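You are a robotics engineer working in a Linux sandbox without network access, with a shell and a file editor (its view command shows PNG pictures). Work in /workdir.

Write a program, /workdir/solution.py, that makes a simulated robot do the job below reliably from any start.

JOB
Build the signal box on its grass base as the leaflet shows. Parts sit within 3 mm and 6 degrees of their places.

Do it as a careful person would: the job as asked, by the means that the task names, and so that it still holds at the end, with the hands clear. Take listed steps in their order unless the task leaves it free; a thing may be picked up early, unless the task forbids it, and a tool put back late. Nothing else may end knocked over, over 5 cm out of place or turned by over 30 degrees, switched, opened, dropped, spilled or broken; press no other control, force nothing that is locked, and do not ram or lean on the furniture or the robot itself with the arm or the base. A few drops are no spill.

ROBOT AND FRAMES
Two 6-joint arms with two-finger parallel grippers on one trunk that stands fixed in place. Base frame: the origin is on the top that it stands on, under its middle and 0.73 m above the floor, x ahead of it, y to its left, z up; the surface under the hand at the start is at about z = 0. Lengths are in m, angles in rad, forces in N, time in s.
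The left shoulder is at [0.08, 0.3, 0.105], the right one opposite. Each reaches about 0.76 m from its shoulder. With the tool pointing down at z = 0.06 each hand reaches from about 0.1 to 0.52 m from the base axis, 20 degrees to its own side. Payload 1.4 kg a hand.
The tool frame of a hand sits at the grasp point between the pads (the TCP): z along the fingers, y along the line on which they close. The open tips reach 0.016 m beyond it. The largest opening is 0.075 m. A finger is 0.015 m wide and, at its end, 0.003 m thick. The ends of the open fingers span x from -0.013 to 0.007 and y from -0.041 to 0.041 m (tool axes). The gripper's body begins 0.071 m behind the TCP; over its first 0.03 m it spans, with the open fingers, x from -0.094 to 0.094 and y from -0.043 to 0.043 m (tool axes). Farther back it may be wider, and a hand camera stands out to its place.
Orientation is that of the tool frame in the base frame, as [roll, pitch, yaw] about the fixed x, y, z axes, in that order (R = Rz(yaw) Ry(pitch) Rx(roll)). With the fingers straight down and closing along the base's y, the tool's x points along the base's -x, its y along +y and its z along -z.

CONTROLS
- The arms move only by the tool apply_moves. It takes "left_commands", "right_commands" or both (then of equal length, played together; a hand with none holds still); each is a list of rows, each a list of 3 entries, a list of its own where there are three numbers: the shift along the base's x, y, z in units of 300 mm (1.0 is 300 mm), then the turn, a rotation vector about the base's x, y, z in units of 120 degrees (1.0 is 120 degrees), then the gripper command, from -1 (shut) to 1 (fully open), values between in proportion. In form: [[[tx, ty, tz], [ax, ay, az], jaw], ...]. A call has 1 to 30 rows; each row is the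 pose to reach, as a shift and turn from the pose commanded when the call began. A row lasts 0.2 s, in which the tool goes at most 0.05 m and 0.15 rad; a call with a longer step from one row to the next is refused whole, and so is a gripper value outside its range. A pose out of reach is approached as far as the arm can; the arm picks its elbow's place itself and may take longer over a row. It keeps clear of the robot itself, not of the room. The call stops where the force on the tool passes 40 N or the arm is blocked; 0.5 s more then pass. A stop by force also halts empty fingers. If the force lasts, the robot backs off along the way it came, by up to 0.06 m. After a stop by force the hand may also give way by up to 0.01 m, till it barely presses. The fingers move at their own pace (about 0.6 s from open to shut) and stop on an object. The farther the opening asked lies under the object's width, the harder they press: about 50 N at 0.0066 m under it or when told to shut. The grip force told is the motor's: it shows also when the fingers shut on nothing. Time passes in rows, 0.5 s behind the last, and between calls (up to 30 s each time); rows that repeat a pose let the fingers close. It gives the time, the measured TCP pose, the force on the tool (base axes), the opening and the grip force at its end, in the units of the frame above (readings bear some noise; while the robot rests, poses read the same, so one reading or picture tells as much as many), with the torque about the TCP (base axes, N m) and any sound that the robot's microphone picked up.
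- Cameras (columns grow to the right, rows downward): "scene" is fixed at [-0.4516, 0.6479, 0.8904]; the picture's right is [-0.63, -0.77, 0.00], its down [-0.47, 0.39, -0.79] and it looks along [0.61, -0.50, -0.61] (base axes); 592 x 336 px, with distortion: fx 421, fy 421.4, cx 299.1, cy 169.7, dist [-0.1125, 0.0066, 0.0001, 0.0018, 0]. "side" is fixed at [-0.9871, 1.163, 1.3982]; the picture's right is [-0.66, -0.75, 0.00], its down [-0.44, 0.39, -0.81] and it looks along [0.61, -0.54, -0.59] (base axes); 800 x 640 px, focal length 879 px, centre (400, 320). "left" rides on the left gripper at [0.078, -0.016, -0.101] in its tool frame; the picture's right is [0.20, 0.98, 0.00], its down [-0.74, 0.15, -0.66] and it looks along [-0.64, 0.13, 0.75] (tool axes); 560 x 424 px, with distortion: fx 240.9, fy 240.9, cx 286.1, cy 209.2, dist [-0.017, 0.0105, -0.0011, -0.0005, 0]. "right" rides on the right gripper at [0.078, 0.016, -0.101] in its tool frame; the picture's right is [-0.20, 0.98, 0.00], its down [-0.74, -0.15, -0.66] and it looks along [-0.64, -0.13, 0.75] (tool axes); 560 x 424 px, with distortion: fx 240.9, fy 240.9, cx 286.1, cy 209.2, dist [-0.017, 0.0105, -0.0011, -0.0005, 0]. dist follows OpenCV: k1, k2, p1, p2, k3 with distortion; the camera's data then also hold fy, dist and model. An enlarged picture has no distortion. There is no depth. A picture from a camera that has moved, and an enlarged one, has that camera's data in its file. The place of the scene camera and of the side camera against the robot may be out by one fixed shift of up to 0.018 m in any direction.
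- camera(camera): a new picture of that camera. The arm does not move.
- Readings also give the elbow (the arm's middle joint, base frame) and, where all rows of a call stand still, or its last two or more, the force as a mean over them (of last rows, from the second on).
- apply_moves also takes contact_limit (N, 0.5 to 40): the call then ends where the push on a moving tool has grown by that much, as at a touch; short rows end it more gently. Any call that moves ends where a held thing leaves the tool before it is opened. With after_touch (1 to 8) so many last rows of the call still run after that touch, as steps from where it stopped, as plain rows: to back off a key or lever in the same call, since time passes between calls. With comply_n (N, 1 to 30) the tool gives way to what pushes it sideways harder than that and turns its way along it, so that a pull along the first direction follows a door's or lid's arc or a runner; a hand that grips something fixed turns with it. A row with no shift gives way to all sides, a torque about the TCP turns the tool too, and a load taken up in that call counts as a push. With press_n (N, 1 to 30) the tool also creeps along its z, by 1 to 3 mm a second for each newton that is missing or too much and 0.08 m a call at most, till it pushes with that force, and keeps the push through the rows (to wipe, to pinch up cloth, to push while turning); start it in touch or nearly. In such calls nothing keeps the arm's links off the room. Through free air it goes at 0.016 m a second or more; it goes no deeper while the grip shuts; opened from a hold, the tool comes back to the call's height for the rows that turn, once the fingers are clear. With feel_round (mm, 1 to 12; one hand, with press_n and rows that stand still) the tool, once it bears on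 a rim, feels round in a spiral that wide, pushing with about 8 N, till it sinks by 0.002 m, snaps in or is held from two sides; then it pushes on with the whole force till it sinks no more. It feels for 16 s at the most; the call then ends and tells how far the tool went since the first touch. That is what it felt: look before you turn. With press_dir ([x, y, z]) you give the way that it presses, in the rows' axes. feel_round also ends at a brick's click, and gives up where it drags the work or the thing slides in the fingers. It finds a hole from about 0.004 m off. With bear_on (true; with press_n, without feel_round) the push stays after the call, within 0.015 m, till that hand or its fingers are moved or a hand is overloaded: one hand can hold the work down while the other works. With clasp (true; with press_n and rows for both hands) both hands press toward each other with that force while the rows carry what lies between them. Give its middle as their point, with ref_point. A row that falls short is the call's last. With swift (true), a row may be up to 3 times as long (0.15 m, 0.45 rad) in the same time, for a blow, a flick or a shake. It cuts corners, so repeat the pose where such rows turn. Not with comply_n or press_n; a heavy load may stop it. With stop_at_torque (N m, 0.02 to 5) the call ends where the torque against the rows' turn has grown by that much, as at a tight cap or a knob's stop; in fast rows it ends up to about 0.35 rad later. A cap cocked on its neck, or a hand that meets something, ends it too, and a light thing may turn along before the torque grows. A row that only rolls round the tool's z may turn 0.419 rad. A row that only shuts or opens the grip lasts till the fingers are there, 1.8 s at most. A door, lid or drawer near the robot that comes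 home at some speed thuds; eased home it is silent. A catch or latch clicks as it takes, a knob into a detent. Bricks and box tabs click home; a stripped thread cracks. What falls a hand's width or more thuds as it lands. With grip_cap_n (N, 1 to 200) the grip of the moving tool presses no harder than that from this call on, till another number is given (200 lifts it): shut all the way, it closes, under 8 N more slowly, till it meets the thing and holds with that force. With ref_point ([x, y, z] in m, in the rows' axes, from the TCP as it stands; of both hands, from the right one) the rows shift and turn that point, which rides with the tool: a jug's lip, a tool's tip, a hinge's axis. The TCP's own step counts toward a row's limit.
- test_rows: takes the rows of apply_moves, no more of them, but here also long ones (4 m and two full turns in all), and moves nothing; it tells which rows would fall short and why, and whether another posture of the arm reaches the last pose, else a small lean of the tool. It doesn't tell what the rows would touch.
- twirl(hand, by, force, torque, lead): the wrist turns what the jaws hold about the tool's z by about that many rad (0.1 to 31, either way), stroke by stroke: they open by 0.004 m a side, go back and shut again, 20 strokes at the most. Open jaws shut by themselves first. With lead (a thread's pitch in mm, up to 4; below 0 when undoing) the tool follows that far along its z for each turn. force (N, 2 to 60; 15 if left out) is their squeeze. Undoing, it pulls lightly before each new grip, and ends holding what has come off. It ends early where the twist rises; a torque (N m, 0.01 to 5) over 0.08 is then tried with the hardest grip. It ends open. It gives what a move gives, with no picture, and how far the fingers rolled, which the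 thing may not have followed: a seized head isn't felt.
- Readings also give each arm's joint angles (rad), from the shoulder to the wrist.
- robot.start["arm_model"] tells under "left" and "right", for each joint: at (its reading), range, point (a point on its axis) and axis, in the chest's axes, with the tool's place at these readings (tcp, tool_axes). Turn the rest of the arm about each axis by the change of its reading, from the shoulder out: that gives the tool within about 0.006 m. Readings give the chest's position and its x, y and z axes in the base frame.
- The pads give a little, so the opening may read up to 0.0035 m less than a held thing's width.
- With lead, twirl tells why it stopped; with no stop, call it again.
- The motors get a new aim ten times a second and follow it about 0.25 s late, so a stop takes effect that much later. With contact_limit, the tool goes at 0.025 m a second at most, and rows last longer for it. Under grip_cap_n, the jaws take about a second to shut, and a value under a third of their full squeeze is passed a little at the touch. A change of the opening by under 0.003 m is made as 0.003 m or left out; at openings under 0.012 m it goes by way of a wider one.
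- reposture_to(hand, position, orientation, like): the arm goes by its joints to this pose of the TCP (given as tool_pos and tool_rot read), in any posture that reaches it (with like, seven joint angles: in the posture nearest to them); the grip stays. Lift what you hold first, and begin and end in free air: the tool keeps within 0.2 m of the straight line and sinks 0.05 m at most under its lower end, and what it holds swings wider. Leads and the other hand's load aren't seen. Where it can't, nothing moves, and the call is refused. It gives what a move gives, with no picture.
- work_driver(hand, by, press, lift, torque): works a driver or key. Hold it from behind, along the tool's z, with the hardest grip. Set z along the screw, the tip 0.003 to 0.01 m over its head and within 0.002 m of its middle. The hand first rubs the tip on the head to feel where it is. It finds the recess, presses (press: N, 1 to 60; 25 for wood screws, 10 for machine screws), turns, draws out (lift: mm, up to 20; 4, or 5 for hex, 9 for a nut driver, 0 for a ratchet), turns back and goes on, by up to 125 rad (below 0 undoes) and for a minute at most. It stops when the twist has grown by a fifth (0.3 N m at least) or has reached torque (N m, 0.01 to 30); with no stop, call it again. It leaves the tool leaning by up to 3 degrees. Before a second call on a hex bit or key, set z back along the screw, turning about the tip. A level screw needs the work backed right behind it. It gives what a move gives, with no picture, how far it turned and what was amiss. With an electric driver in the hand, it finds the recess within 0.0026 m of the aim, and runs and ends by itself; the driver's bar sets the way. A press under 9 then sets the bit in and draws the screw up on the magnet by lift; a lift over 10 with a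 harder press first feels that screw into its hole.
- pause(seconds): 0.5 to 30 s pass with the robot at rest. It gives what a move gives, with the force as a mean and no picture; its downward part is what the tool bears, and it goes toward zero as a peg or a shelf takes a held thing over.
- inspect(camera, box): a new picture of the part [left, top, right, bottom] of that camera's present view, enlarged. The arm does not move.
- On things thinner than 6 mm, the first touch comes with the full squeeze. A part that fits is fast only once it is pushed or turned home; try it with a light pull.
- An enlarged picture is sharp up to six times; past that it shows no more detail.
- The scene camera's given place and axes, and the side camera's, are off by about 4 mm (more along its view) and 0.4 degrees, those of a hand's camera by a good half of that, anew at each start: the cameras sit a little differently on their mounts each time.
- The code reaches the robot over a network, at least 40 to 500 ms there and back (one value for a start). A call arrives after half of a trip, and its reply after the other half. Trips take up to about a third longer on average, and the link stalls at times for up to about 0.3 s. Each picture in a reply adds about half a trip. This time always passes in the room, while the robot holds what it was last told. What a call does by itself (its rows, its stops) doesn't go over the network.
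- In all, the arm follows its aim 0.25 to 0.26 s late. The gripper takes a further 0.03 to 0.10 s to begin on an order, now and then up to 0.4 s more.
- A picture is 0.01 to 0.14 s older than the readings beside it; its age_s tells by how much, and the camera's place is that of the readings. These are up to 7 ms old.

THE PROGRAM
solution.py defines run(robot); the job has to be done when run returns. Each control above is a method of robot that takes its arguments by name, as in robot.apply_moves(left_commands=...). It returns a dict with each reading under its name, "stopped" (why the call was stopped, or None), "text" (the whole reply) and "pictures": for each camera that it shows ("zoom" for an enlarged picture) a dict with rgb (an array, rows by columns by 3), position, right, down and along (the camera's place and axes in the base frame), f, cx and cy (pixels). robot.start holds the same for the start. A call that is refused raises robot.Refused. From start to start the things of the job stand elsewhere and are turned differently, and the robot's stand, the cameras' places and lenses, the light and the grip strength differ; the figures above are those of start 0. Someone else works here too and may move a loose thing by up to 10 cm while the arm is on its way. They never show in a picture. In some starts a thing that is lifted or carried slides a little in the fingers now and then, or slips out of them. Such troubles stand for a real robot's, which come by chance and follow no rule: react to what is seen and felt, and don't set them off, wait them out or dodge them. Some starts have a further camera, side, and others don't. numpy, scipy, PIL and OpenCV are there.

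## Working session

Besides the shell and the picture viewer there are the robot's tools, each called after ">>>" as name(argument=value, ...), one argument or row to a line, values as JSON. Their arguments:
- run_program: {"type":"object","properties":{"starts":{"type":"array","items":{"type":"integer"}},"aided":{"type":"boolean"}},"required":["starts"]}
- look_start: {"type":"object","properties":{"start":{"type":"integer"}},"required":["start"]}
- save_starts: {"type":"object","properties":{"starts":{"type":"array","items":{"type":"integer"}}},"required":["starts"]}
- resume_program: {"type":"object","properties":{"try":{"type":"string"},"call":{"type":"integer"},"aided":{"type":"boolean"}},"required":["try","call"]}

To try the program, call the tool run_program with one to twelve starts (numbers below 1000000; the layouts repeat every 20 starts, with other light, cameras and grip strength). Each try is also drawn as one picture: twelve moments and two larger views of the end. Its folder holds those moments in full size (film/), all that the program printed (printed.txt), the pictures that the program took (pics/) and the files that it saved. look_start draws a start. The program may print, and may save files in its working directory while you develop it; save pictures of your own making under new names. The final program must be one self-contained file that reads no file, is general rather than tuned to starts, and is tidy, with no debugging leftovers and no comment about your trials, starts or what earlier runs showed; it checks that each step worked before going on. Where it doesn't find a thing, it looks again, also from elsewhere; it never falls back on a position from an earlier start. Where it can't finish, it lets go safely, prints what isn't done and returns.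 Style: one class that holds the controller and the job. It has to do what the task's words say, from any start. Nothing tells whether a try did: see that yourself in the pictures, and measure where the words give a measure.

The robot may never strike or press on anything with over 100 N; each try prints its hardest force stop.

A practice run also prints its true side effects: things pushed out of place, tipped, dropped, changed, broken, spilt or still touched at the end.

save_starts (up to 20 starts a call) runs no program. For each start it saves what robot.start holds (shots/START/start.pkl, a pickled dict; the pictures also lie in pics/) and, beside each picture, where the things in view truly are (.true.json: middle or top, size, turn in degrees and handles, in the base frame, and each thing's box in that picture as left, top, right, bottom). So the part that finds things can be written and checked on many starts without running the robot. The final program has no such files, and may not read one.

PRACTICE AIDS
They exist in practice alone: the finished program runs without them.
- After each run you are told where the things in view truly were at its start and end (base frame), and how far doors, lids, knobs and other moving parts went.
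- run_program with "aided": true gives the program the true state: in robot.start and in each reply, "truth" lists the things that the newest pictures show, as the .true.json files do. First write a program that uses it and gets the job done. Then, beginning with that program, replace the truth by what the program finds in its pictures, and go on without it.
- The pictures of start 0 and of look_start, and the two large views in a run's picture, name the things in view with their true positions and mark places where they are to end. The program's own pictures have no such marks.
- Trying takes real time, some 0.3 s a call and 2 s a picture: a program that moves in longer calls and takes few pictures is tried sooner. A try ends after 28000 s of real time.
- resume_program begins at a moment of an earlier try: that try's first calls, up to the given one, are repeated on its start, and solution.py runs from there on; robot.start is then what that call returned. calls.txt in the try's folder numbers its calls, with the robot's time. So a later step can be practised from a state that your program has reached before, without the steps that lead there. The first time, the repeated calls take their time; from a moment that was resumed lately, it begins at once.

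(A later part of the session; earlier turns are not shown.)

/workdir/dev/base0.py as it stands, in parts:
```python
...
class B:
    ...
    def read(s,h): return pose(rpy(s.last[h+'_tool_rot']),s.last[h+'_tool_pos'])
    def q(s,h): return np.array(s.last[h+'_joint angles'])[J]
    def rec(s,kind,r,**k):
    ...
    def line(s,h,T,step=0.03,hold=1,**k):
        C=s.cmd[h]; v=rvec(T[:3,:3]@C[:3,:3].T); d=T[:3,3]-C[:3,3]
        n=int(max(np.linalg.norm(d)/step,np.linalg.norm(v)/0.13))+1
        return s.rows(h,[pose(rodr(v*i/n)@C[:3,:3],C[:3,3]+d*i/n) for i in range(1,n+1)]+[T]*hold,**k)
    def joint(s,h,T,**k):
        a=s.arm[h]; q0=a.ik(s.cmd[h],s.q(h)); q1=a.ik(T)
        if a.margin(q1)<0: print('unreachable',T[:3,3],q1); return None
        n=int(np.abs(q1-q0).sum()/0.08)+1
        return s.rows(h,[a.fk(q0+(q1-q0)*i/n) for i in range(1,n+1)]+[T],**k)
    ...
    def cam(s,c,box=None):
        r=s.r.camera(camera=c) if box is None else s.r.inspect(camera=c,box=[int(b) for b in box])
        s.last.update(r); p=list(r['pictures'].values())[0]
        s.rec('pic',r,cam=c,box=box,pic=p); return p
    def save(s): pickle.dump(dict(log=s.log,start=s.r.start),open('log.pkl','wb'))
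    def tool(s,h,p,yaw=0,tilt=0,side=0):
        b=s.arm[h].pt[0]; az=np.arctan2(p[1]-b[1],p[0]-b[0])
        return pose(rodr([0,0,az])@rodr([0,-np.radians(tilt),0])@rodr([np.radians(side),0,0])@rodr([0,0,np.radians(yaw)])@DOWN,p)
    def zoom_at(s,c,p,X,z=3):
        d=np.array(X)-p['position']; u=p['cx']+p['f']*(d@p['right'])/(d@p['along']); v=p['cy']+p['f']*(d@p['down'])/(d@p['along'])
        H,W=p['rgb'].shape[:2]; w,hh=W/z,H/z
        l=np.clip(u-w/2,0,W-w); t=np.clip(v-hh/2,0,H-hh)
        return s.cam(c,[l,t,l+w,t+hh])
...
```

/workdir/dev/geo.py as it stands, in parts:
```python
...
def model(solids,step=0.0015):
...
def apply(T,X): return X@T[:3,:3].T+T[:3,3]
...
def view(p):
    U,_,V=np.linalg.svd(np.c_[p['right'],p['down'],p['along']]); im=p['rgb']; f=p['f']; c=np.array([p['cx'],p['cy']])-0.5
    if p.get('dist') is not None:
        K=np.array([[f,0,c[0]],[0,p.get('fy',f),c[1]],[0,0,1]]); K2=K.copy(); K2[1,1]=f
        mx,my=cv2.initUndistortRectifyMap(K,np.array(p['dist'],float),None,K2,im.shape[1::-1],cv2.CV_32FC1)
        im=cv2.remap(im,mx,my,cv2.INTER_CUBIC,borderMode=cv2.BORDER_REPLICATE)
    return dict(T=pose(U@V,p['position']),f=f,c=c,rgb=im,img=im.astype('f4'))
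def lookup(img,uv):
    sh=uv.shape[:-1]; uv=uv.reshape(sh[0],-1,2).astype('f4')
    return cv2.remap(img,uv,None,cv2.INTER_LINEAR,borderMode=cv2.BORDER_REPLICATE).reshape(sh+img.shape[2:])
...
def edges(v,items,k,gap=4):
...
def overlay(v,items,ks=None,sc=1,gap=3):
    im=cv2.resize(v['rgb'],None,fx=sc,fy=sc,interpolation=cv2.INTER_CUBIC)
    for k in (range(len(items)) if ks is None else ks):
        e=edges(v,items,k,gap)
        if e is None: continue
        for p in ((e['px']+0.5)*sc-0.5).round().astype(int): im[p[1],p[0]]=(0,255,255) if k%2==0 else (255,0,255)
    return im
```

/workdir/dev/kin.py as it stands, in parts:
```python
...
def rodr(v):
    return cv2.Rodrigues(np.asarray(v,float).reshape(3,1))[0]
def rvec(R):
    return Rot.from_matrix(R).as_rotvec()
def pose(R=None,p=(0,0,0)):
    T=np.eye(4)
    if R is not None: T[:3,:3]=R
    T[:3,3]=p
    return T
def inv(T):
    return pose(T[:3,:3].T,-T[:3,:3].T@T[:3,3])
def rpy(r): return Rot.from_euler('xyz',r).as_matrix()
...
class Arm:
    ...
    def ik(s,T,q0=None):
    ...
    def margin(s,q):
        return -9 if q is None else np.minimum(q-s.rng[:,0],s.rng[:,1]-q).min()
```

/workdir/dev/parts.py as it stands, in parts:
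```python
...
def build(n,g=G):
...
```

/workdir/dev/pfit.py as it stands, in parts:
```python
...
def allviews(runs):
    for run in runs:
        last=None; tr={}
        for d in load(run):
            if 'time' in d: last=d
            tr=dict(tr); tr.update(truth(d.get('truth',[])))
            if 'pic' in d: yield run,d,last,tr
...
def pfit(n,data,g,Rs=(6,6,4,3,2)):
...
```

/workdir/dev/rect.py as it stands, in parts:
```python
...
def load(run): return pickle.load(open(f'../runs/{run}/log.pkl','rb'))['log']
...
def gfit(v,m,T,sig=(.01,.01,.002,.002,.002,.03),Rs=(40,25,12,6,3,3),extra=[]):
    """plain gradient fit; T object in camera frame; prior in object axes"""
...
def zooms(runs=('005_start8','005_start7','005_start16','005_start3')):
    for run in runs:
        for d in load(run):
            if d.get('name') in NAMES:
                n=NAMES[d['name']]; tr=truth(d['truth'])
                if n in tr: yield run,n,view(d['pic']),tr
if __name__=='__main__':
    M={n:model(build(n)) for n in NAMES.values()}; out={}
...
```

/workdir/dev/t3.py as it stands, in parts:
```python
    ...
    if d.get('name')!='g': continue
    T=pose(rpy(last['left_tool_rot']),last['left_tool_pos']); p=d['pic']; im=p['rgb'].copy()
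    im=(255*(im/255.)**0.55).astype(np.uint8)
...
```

View /workdir/pics/a.png

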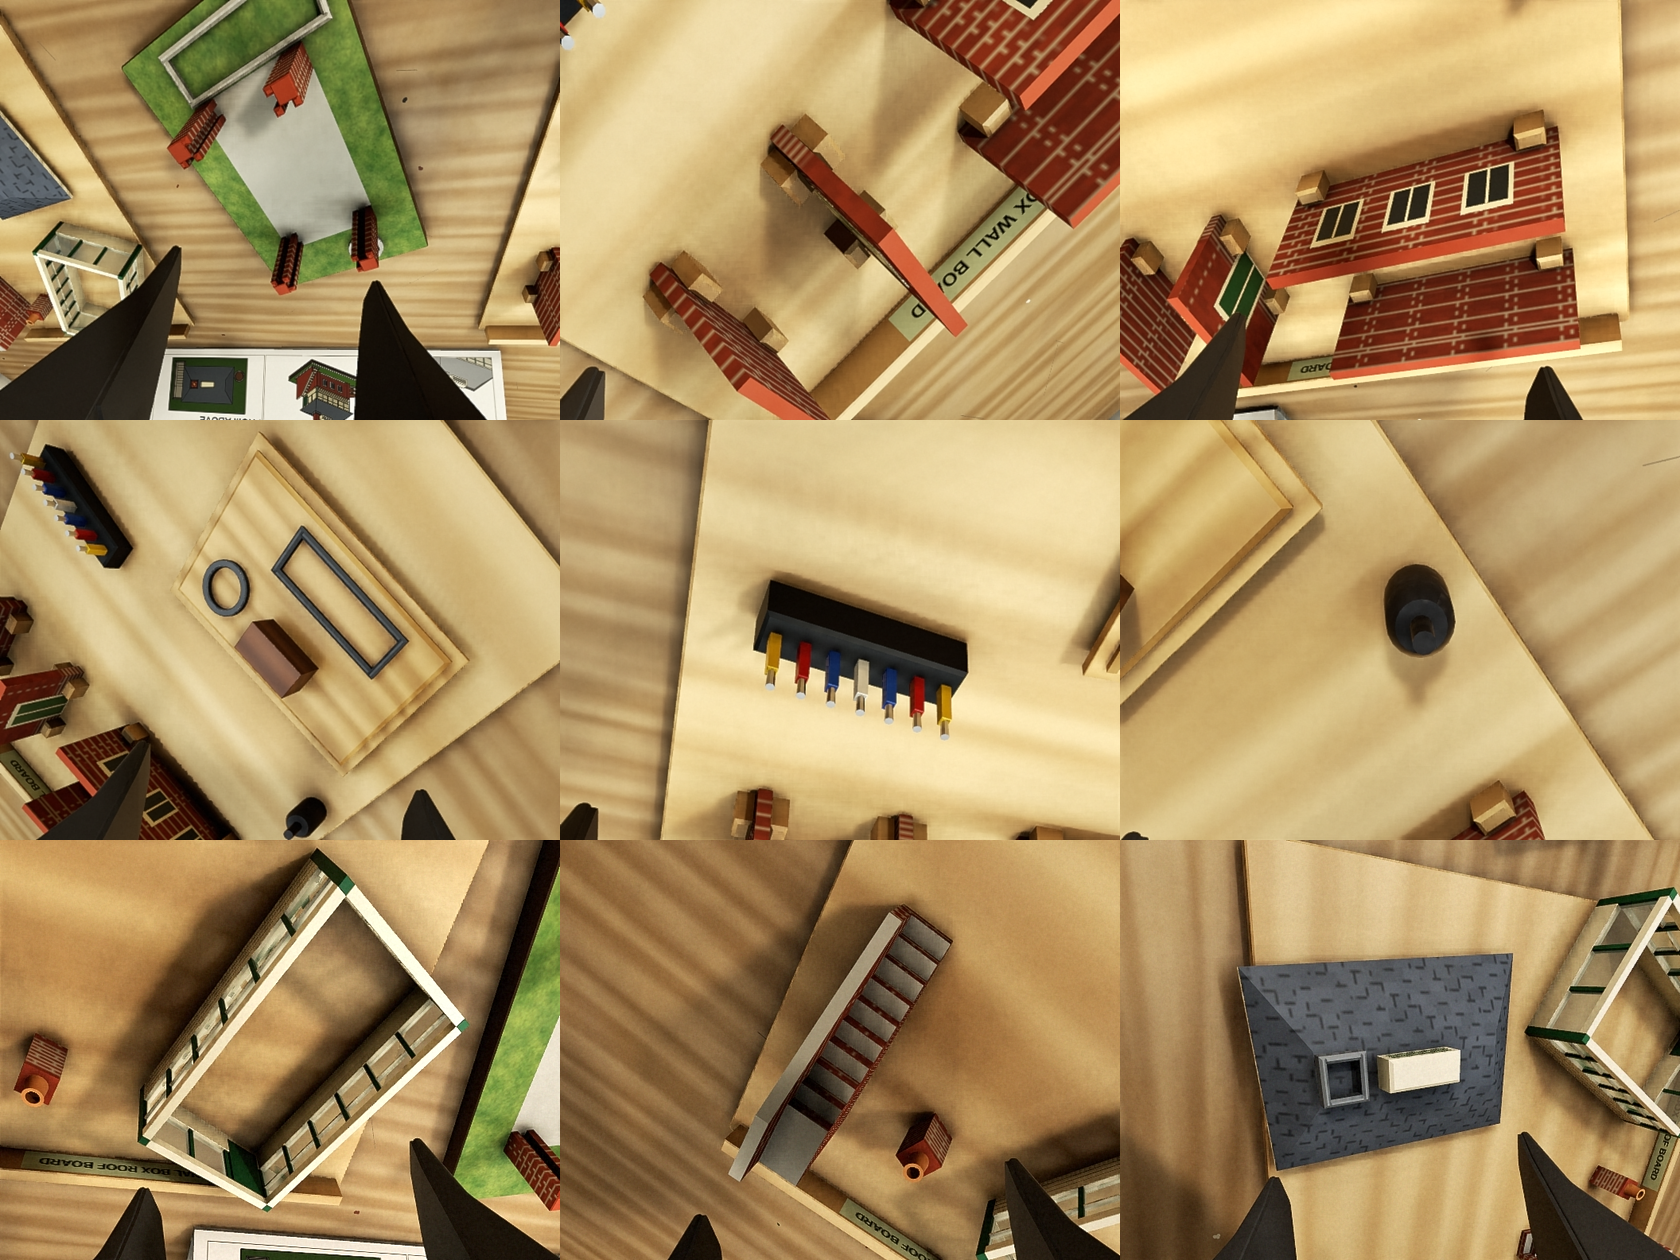

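```bash
cd /workdir/dev; cat > camfit.py <<'E'
from pfit import *
M={n:model(build(n)) for n in NAMES.values()}
def camfit(v,objs,C,Rs=(40,25,12,6,3,3),sig=(.008,)*3+(.06,)*3):
    g=cv2.GaussianBlur(v['img'],(0,0),0.7); rng=np.random.default_rng(0); C0=C.copy(); q=0
    for R in Rs:
        items=[(m,inv(C)@T) for m,T in objs]; es=[]
        for k in range(len(items)):
            e=edges(v,items,k,gap=5)
            if e is not None: e['Xc']=apply(items[k][1],e['X']); es.append(e)
        if not es: return C,0,0
        e={a:np.concatenate([x[a] for x in es]) for a in('px','n','t','Xc')}
        ks=np.arange(-R-1,R+1.1,.5)
        pr=sum(lookup(g,e['px'][:,None]+e['n'][:,None]*ks[:,None]+e['t'][:,None]*a) for a in(-1.5,0,1.5))/3
        gr=np.linalg.norm(pr[:,4:]-pr[:,:-4],axis=2); ks=ks[2:-2]
        X=e['Xc']; n=e['n']; a=np.c_[n,-(n*X[:,:2]).sum(1)/X[:,2]]*v['f']/X[:,2:]
        Jm=-np.c_[a,np.cross(X,a)]
        if R>8:
            vol=cv2.GaussianBlur(np.minimum(gr,60),(0,0),sigmaX=R/10,sigmaY=0.01); vol-=vol.mean(1,keepdims=True)
            Cv=np.linalg.inv(Jm.T@Jm/len(Jm)/(R/2.5)**2+np.diag(1/np.array(sig)**2)); Lc=np.linalg.cholesky(Cv); d=np.zeros(6)
            for sc in(1,.5,.25,.12,.06):
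                H=d+sc*rng.normal(size=(2000,6))@Lc.T; H[0]=d
                k=np.clip(((H@Jm.T+R)*2).round().astype(int),0,len(ks)-1); d=H[vol[np.arange(len(Jm)),k].sum(1).argmax()]
        else:
            k=(gr*np.exp(-.5*(ks/R*1.5)**2))[:,1:-1].argmax(1)+1; i=np.arange(len(k)); A,B,Cc=gr[i,k-1],gr[i,k],gr[i,k+1]
            r=ks[k]+np.clip(.25*(A-Cc)/np.minimum(A-2*B+Cc,-1e-6),-.5,.5); w0=np.minimum(B/40,1)**2*(B>=np.maximum(A,Cc)); d=np.zeros(6)
            D=inv(C0)@C; dv=np.r_[D[:3,3],rvec(D[:3,:3])]; P=np.diag(1/np.array(sig)**2)
            for it in range(6):
                w=w0/(1+((r-Jm@d)/max(.7,R/4))**2)**2*0.3
                d=np.linalg.solve(Jm.T@(w[:,None]*Jm)+P,Jm.T@(w*r)-P@dv)
            q=np.mean((np.abs(r-Jm@d)<1)*(w0>.1))
        C=C@pose(rodr(d[3:]),d[:3])
    return C,q,len(Jm)
if __name__=='__main__':
    out=[]
    for run,d,last,tr in allviews(sys.argv[2:]):
        if d.get('name') in('survey','wide'):
            v=view(d['pic']); objs=[(M[n],T) for n,T in tr.items()]
            best=max((camfit(v,objs,v['T']@D) for D in ([np.eye(4)]+[o['D'] for o in out if o['run']==run and o['cam']==d['cam'] and o['q']>.55][-1:])),key=lambda x:x[1])
            C,q,n=best; D=inv(v['T'])@C
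            out.append(dict(run=run,n=d['n'],cam=d['cam'],C=C,T=v['T'],q=q,D=D,j=np.array(last[d['cam']+'_joint angles'])[J],tool=pose(rpy(last[d['cam']+'_tool_rot']),last[d['cam']+'_tool_pos'])))
            print(run,d['cam'],d['n'],'q %.2f n %d'%(q,n),(D[:3,3]*1000).round(1),np.degrees(rvec(D[:3,:3])).round(2),flush=True)
    pickle.dump(out,open(sys.argv[1],'wb'))
E
export OMP_NUM_THREADS=1; time (python camfit.py cf1.pkl 008_start100 008_start105 008_start113 > cf1.txt & python camfit.py cf2.pkl 008_start106 008_start111 > cf2.txt; wait); head -30 cf1.txt; head -30 cf2.txt
```

```text
008_start100 left 5 q 0.57 n 1915 [-5.5 -4.6 -4.6] [-0.82 -0.27 -2.36]
008_start100 left 7 q 0.72 n 233 [ 0.7 -1.4 -6.5] [-1.24 -0.4  -2.89]
008_start100 left 10 q 0.45 n 2115 [-3.5 -5.7 -3.3] [ 0.31 -0.12 -2.39]
008_start100 left 13 q 0.37 n 1990 [-0.4 -3.9 -4.2] [ 1.13  0.16 -1.79]
008_start100 left 17 q 0.48 n 1483 [-5.8 -5.6 -4. ] [-0.19  0.17 -2.96]
008_start100 left 21 q 0.54 n 1018 [ 1.2 -0.6 -5.6] [ 1.88  1.12 -1.85]
008_start100 left 25 q 0.53 n 1168 [-1.3 -5.3 -3.2] [-1.96 -0.08 -2.21]
008_start100 left 29 q 0.62 n 685 [ 0.5 -1.3 -5.1] [ 1.1  -0.06 -3.  ]
008_start100 left 33 q 0.46 n 1031 [ 2.  -0.8 -1.9] [-1.32 -1.5  -2.62]
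008_start100 left 36 q 0.46 n 1632 [ 2.7 -3.9 -1.8] [-2.65 -0.75 -2.17]
008_start100 left 40 q 0.44 n 1470 [-2.8 -3.6 -5.9] [ 0.88  0.26 -2.62]
008_start100 left 43 q 0.43 n 1233 [-0.6 -3.6 -7.1] [ 1.45  0.86 -2.26]
008_start100 left 47 q 0.45 n 1967 [-2.8 -7.7 -0.6] [-2.5   0.39 -2.21]
008_start100 left 50 q 0.49 n 1581 [ 0.7 -5.7 -1.5] [-2.67 -0.03 -1.73]
008_start100 right 54 q 0.50 n 1782 [ 0.5  0.9 -1.6] [ 1.24 -2.33 -0.76]
008_start100 right 56 q 0.53 n 786 [ 2.6  1.7 -2. ] [ 1.41 -1.56  0.5 ]
008_start100 right 59 q 0.29 n 1343 [-3.6 -2.6 -2.8] [ 2.23 -0.14  0.42]
008_start100 right 62 q 0.24 n 1434 [-3.4 -2.7 -2.7] [ 2.2  -0.62  0.22]
008_start100 right 66 q 0.50 n 1909 [ 2.4  4.8 -2.5] [ 1.77 -1.71  0.42]
008_start100 right 69 q 0.39 n 1961 [ 0.5  3.  -3.3] [ 1.85 -1.53  0.09]
008_start100 right 72 q 0.44 n 1486 [ 1.9  5.4 -3. ] [ 1.48 -0.75  0.54]
008_start100 right 75 q 0.36 n 1985 [-0.1  5.8 -2.5] [ 1.44 -0.16  1.53]
008_start100 right 80 q 0.42 n 1404 [ 3.2 -1.  -2. ] [ 1.14 -2.09  0.79]
008_start100 right 84 q 0.43 n 1766 [ 2.3 -0.1 -1.5] [ 0.56 -2.21 -0.31]
008_start100 right 88 q 0.57 n 768 [ 3.  -1.4 -3. ] [-0.75 -2.   -0.14]
008_start100 right 91 q 0.54 n 897 [ 4.6  0.6 -1.2] [ 1.19 -2.16  0.52]
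008_start100 right 94 q 0.57 n 459 [ 7.6  5.4 -3.6] [ 0.79 -2.4  -0.13]
008_start100 right 98 q 0.38 n 1790 [ 2.5  3.2 -3.5] [ 1.38 -0.92  0.94]
008_start105 left 5 q 0.46 n 1989 [8.  0.8 4.2] [2.55 0.97 1.37]
008_start105 left 7 q 0.60 n 390 [-2.9  0.1  2.3] [3.15 0.57 0.81]
008_start106 left 5 q 0.47 n 1330 [-5.5 -1.4  0.1] [-2.25 -0.68  1.15]
008_start106 left 7 q 0.59 n 458 [ 6.8  1.3 -0. ] [-1.98 -1.18  0.53]
008_start106 left 10 q 0.35 n 1481 [ 0.4 -2.5 -4.3] [-0.28 -1.81 -0.86]
008_start106 left 13 q 0.34 n 2064 [-6.  -4.5 -1.5] [-1.86 -1.07 -0.5 ]
008_start106 left 18 q 0.37 n 1691 [-4.5  6.4 -1.2] [0.74 0.7  2.55]
008_start106 left 21 q 0.51 n 1503 [-1.8  2.7 -0.9] [ 0.67 -0.34  3.15]
008_start106 left 26 q 0.41 n 829 [3.6 3.9 2.2] [-0.32 -2.36 -0.18]
008_start106 left 30 q 0.64 n 643 [ 1.6 -1.2 -1.3] [-1.52  0.03  1.58]
008_start106 left 34 q 0.50 n 643 [2.9 4.2 2.4] [-0.02 -1.61 -1.34]
008_start106 left 37 q 0.55 n 477 [0.8 5.6 5.2] [-0.89 -1.84  0.58]
008_start106 left 41 q 0.44 n 1481 [-1.6 -0.  -0.4] [-2.07 -0.3   0.86]
008_start106 left 44 q 0.41 n 1843 [-5.4  2.   1. ] [-0.7   0.95  2.57]
008_start106 left 48 q 0.48 n 1208 [ 4.1 -1.3  0. ] [-2.14 -1.16  1.43]
008_start106 left 51 q 0.45 n 1729 [-3.2 -2.5 -0.3] [-2.27 -0.64 -0.06]
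008_start106 right 55 q 0.47 n 1820 [-6.3  1.9 -0.8] [ 0.56  1.32 -2.18]
008_start106 right 57 q 0.56 n 248 [ 3.7  7.7 -2.4] [ 1.46  0.73 -2.23]
008_start106 right 60 q 0.39 n 1335 [-7.2  2.1  1.6] [ 1.38  2.04 -1.47]
008_start106 right 64 q 0.45 n 1304 [-7.8  1.7 -3.8] [ 1.12  2.17 -0.97]
008_start106 right 69 q 0.44 n 1313 [-6.6 -0.6 -1. ] [-0.5   1.02 -2.31]
008_start106 right 73 q 0.53 n 1101 [-7.   5.2  1. ] [ 1.08  1.33 -2.36]
008_start106 right 77 q 0.34 n 1346 [-4.3  2.3 -2.2] [ 0.45  1.89 -1.91]
008_start106 right 81 q 0.33 n 1120 [-5.4  4.8 -2.6] [ 0.89  1.37 -1.71]
008_start106 right 85 q 0.46 n 1347 [-5.8 -0.8 -0.2] [-0.98  1.01 -1.96]
008_start106 right 89 q 0.32 n 2061 [-8.1  3.3 -1.6] [ 1.01  1.57 -1.89]
008_start106 right 92 q 0.30 n 1078 [-3.9  2.1 -1.6] [ 0.09  1.79 -1.59]
008_start106 right 95 q 0.45 n 849 [-1.2  6.2 -5.1] [ 1.11  1.02 -1.76]
008_start106 right 98 q 0.27 n 1935 [-4.6  5.8 -0.7] [ 0.59  1.19 -1.32]
008_start106 right 101 q 0.32 n 1978 [-5.4  8.6  0.2] [ 1.64  1.19 -1.66]
008_start111 left 5 q 0.49 n 1819 [ 1.7 -1.3  0.4] [0.6  1.05 3.33]
008_start111 left 7 q 0.67 n 455 [ 2.2 -2.1 -2.4] [0.64 0.6  2.16]
real	1m54.264s
user	3m30.535s
sys	0m6.011s
```

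```bash
cd /workdir/dev; cat > pf2.py <<'E'
from camfit import *
cf=pickle.load(open('cf1.pkl','rb'))+pickle.load(open('cf2.pkl','rb')); cf={(o['run'],o['n']):o for o in cf}
def gather(names):
    data={n:[] for n in names}
    for run,d,last,tr in allviews(['008_start100','008_start105','008_start106','008_start111','008_start113']):
        if d.get('name') in NAMES and NAMES[d['name']] in names:
            n=NAMES[d['name']]; o=cf[(run,d['n']-1)]; v=view(d['pic']); C=v['T']@o['D']
            if n not in tr: continue
            ex=[(M[k],inv(C)@T) for k,T in tr.items() if k!=n and 'board' not in k]
            data[n].append(dict(v=v,T=inv(C)@tr[n],sig=(.004,.004,.002,.01,.01,.03),extra=ex,run=run))
    for run,n,v,tr in zooms():
        if n in names:
            T,e=gfit(v,M[n],inv(v['T'])@tr[n],Rs=(70,40,25,12,6,3))
            Cc=T@inv(tr[n]); data[n].append(dict(v=v,T=T,sig=(.004,.004,.002,.005,.005,.03),extra=[(M[k],Cc@X) for k,X in tr.items() if k!=n and 'board' not in k],run=run))
    return data
if __name__=='__main__':
    data=gather(sys.argv[1:]); g=dict(G)
    for n in data:
        for D in data[n]: D['T'],_=gfit(D['v'],M[n],D['T'],sig=D['sig'],Rs=(12,6),extra=D['extra'])
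        pfit(n,data[n],g); pickle.dump((data[n],g),open(f'pf_{n}.pkl','wb'))
E
export OMP_NUM_THREADS=1; time (python pf2.py base stairs stove chimney butt > p1.txt 2>&1 & python pf2.py floor roof cabin levers > p2.txt 2>&1; wait); cat p1.txt p2.txt
```

```text
base 24 q 0.42 bz=16.2 cx=61.5 cy=38.5 px0=52.5 px1=62.3 py0=28.4 py1=38.4 lip=4.2 slot_o=59.9 slot_i=52.7 lipw=0.2 lipz=69.1 kx=77.8 ky=-5.4 ka=12.4 kb=44.6 kw=2.3 kz=20.4 rx=-81.0 ry=-21.0 r0=11.6 r1=12.5 rz=20.6
stairs 14 q 0.41 st=5.1 sy1=17.6 sz1=61.9 sz0=21.5 sh=6.3 sl=17.9
stove 14 q 0.37 stz=19.5 stz2=22.1 str=5.8 stp=2.5
chimney 13 q 0.33 chz=27.9 cp0=4.5 cp1=4.2
butt 14 q 0.43 br=9.8 h0=4.8 h1=6.8
floor 14 q 0.39 fz0=3.7 fz1=7.5 fz2=11.2 fa=57.4 fb=33.4 dx=15.2 dy0=8.7 dy1=22.6 dx0=-15.6 lx=-10.3 ly=-16.5 la=29.0 lb=7.4 lw=3.3 lz=13.5 sx=37.8 sy=14.9 s0=8.4 s1=11.8 sz=13.7
roof 14 q 0.53 oz0=3.7 oz1=6.8 oz2=28.5 ox=42.3 vx=16.9 vy=6.6 qx=33.9 qa=8.3 qw=2.8 qz=33.4
cabin 14 q 0.53 ct=4.0 cb=14.8 cr=39.2 dy_0=12.7 dy_1=32.9
levers 14 q 0.50 lh=11.0 lv=23.9 lvw=1.5
real	0m40.945s
user	1m14.683s
sys	0m4.835s
```

```bash
cd /workdir/dev; cat > t5.py <<'E'
from camfit import *
n=sys.argv[1]; data,g=pickle.load(open(f'pf_{n}.pkl','rb')); m=model(build(n,g))
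print([round(D['q'],2) for D in data])
ims=[]
for k in map(int,sys.argv[2:]):
    D=data[k]; v=D['v']; px=apply(D['T'],m['X']); px=px[:,:2]/px[:,2:]*v['f']+v['c']; lo=np.maximum(px.min(0)-10,0).astype(int); hi=np.minimum(px.max(0)+10,v['rgb'].shape[1::-1]).astype(int)
    sc=min(800/(hi[0]-lo[0]),620/(hi[1]-lo[1]))
    im=overlay(v,[(m,D['T'])]+D['extra'],[0],sc=sc,gap=2)[int(lo[1]*sc):int(hi[1]*sc),int(lo[0]*sc):int(hi[0]*sc)][:620,:800]
    o=np.zeros((620,800,3),'u1'); o[:im.shape[0],:im.shape[1]]=im; ims.append(o)
cv2.imwrite('../pics/a.png',np.vstack([np.hstack(ims[i:i+2]) for i in range(0,len(ims),2)])[...,::-1])
E
python t5.py base 0 2 20 21
```

```text
[np.float64(0.35), np.float64(0.43), np.float64(0.38), np.float64(0.44), np.float64(0.38), np.float64(0.4), np.float64(0.48), np.float64(0.39), np.float64(0.46), np.float64(0.48), np.float64(0.51), np.float64(0.4), np.float64(0.35), np.float64(0.38), np.float64(0.53), np.float64(0.55), np.float64(0.36), np.float64(0.43), np.float64(0.41), np.float64(0.42), np.float64(0.49), np.float64(0.51), np.float64(0.6), np.float64(0.04)]
```

View /workdir/pics/a.png

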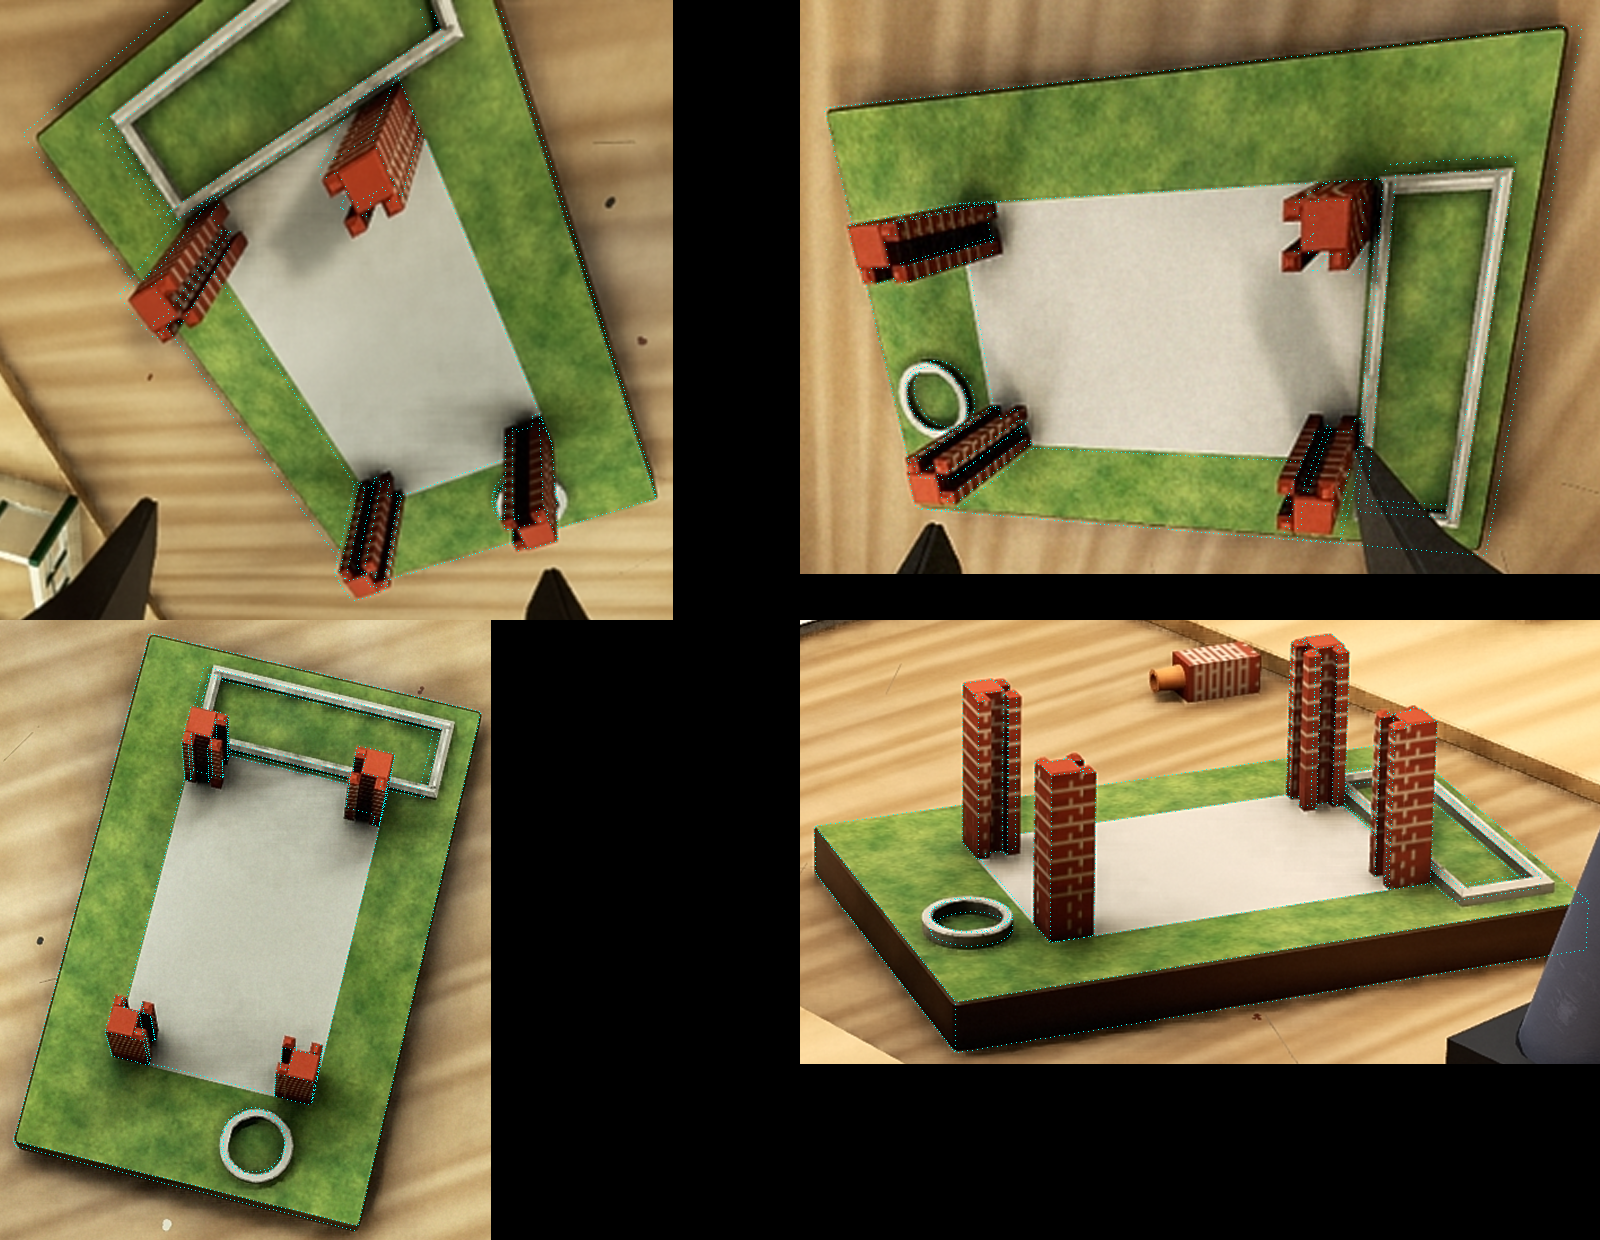

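```bash
cd /workdir/dev; cat > e6.py <<'E'
def run(robot):
    s=B(robot)
    s.line('right',s.tool('right',[0.33,-0.3,0.2],tilt=25))
    p=s.read('left')[:3,3].copy(); p[2]=0.2; p[0]=min(p[0],0.33); s.line('left',s.tool('left',p,tilt=25))
    T={t['name']:t for t in robot.start['truth']}
    def P(n):
        t=T[n]; R=rodr([0,0,np.radians(t['yaw'])]); return pose(R,np.array(t['centre'])-R[:,2]*t['size'][2]/2)
    jobs={'left':[('signal box base',[(57,33,70),(57,-33,70),(-57,33,70),(-57,-33,70),(-80,-20,20),(78,35,20),(78,-45,20)],0.10),('cabin floor',[(38,15,12),(-35,-16,12),(15,-16,12),(55,32,10),(-55,-32,10),(0,16,30)],0.075),('door wall',[(20,0,8),(0,0,50)],0.09),('lever frame',[(0,0,15)],0.08)],
      'right':[('slate roof',[(33,0,33),(0,0,38),(64,40,6)],0.075),('brick staircase',[(0,30,70),(0,-30,10)],0.11)]}
    for h in jobs:
        for n,pts,z in jobs[h]:
            for yaw,tilt,back in((0,0,-0.05),(70,0,-0.03),(0,15,0.05)):
                c=P(n)[:3,3]; Tt=s.tool(h,[c[0],c[1],z+0.01],yaw=yaw,tilt=tilt); d=Tt[:3,0].copy(); d[2]=0; Tt[:3,3]+=d*back
                if s.arm[h].margin(s.arm[h].ik(Tt))<0: print('skip',n,yaw); continue
                U=Tt.copy(); U[2,3]=0.125; s.joint(h,U); s.line(h,Tt); p=s.cam(h); s.log[-1]['name']='wide'; T.update({t['name']:t for t in s.last['truth']})
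                for X in pts:
                    s.zoom_at(h,p,(P(n)@np.r_[np.array(X)/1000,1])[:3],6); s.log[-1]['name']='close '+n; s.log[-1]['X']=X
                s.line(h,U)
        s.joint(h,s.tool(h,[0.3,0.3 if h=='left' else -0.3,0.2],tilt=25))
    s.save()
E
cat kin.py base0.py e6.py > ../solution.py
```

```text
(no output)
```

>>> run_program(
  starts=[8],
  aided=true,
)

```text
start 8: the program ran to its end; ended at 196 s after 122 calls; force stops 0; side effects: none; picture: runs/009_start8/film.png
truly, at the start (base frame, m): signal box base middle [0.244, -0.049, 0.035], turned -35.0 degrees; brick staircase middle [0.396, -0.405, 0.047], turned -89.0 degrees; window wall middle [0.389, 0.287, 0.035], turned -90.0 degrees; long plain wall middle [0.442, 0.287, 0.035], turned -90.0 degrees; door wall middle [0.414, 0.193, 0.035], turned 0.0 degrees; short plain wall middle [0.414, 0.143, 0.035], turned 0.0 degrees; cabin floor middle [0.262, 0.277, 0.025], turned -87.0 degrees; lever frame middle [0.312, 0.157, 0.023], turned -96.0 degrees; iron stove middle [0.157, 0.175, 0.017], turned 71.0 degrees; glazed cabin middle [0.398, -0.275, 0.03], turned -92.0 degrees; slate roof middle [0.251, -0.281, 0.028], turned -85.0 degrees; brick chimney middle [0.277, -0.423, 0.027], turned -111.0 degrees; water butt middle [0.132, -0.456, 0.013], turned -122.0 degrees; signal box roof board middle [0.324, -0.319, 0.013], turned -89.0 degrees; signal box wall board middle [0.334, 0.235, 0.013], turned -90.0 degrees; signal box leaflet middle [0.609, -0.1, 0.133], turned -91.0 degrees
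truly, at the end (base frame, m): signal box base middle [0.244, -0.049, 0.035], turned -35.0 degrees; brick staircase middle [0.396, -0.405, 0.047], turned -89.0 degrees; window wall middle [0.389, 0.287, 0.035], turned -90.0 degrees; long plain wall middle [0.442, 0.287, 0.035], turned -90.0 degrees; door wall middle [0.414, 0.193, 0.035], turned 0.0 degrees; short plain wall middle [0.414, 0.143, 0.035], turned 0.0 degrees; cabin floor middle [0.262, 0.277, 0.025], turned -87.0 degrees; lever frame middle [0.312, 0.157, 0.023], turned -96.0 degrees; iron stove middle [0.157, 0.175, 0.017], turned 71.0 degrees; glazed cabin middle [0.398, -0.275, 0.03], turned -92.0 degrees; slate roof middle [0.251, -0.281, 0.028], turned -85.0 degrees; brick chimney middle [0.277, -0.423, 0.027], turned -111.0 degrees; water butt middle [0.132, -0.456, 0.013], turned -122.0 degrees; signal box roof board middle [0.324, -0.319, 0.013], turned -89.0 degrees; signal box wall board middle [0.334, 0.235, 0.013], turned -90.0 degrees; signal box leaflet middle [0.609, -0.1, 0.133], turned -91.0 degrees
skip signal box base 0
left hand out of reach, approached as far as the arm can row 2 (row 2: the arm would meet the robot's body; short by 0.009 m and 0.0 rad)
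skip door wall 0
right hand out of reach, approached as far as the arm can row 2 (row 2: the arm would meet the robot's body; short by 0.016 m and 0.0 rad)
skip brick staircase 0
```

```bash
cd /workdir/dev; cat > t6.py <<'E'
from pfit import *
ims=[d['pic']['rgb'] for run,d,last,tr in allviews(['009_start8']) if d.get('name')=='close '+sys.argv[1]]
print(len(ims))
sel=[ims[int(k)] for k in sys.argv[2:]]
cv2.imwrite('../pics/a.png',np.vstack([np.hstack(sel[i:i+3]) for i in range(0,len(sel),3)])[...,::-1])
E
python t6.py 'signal box base' 0 1 2 3 4 5 7 8 9
```

```text
14
```

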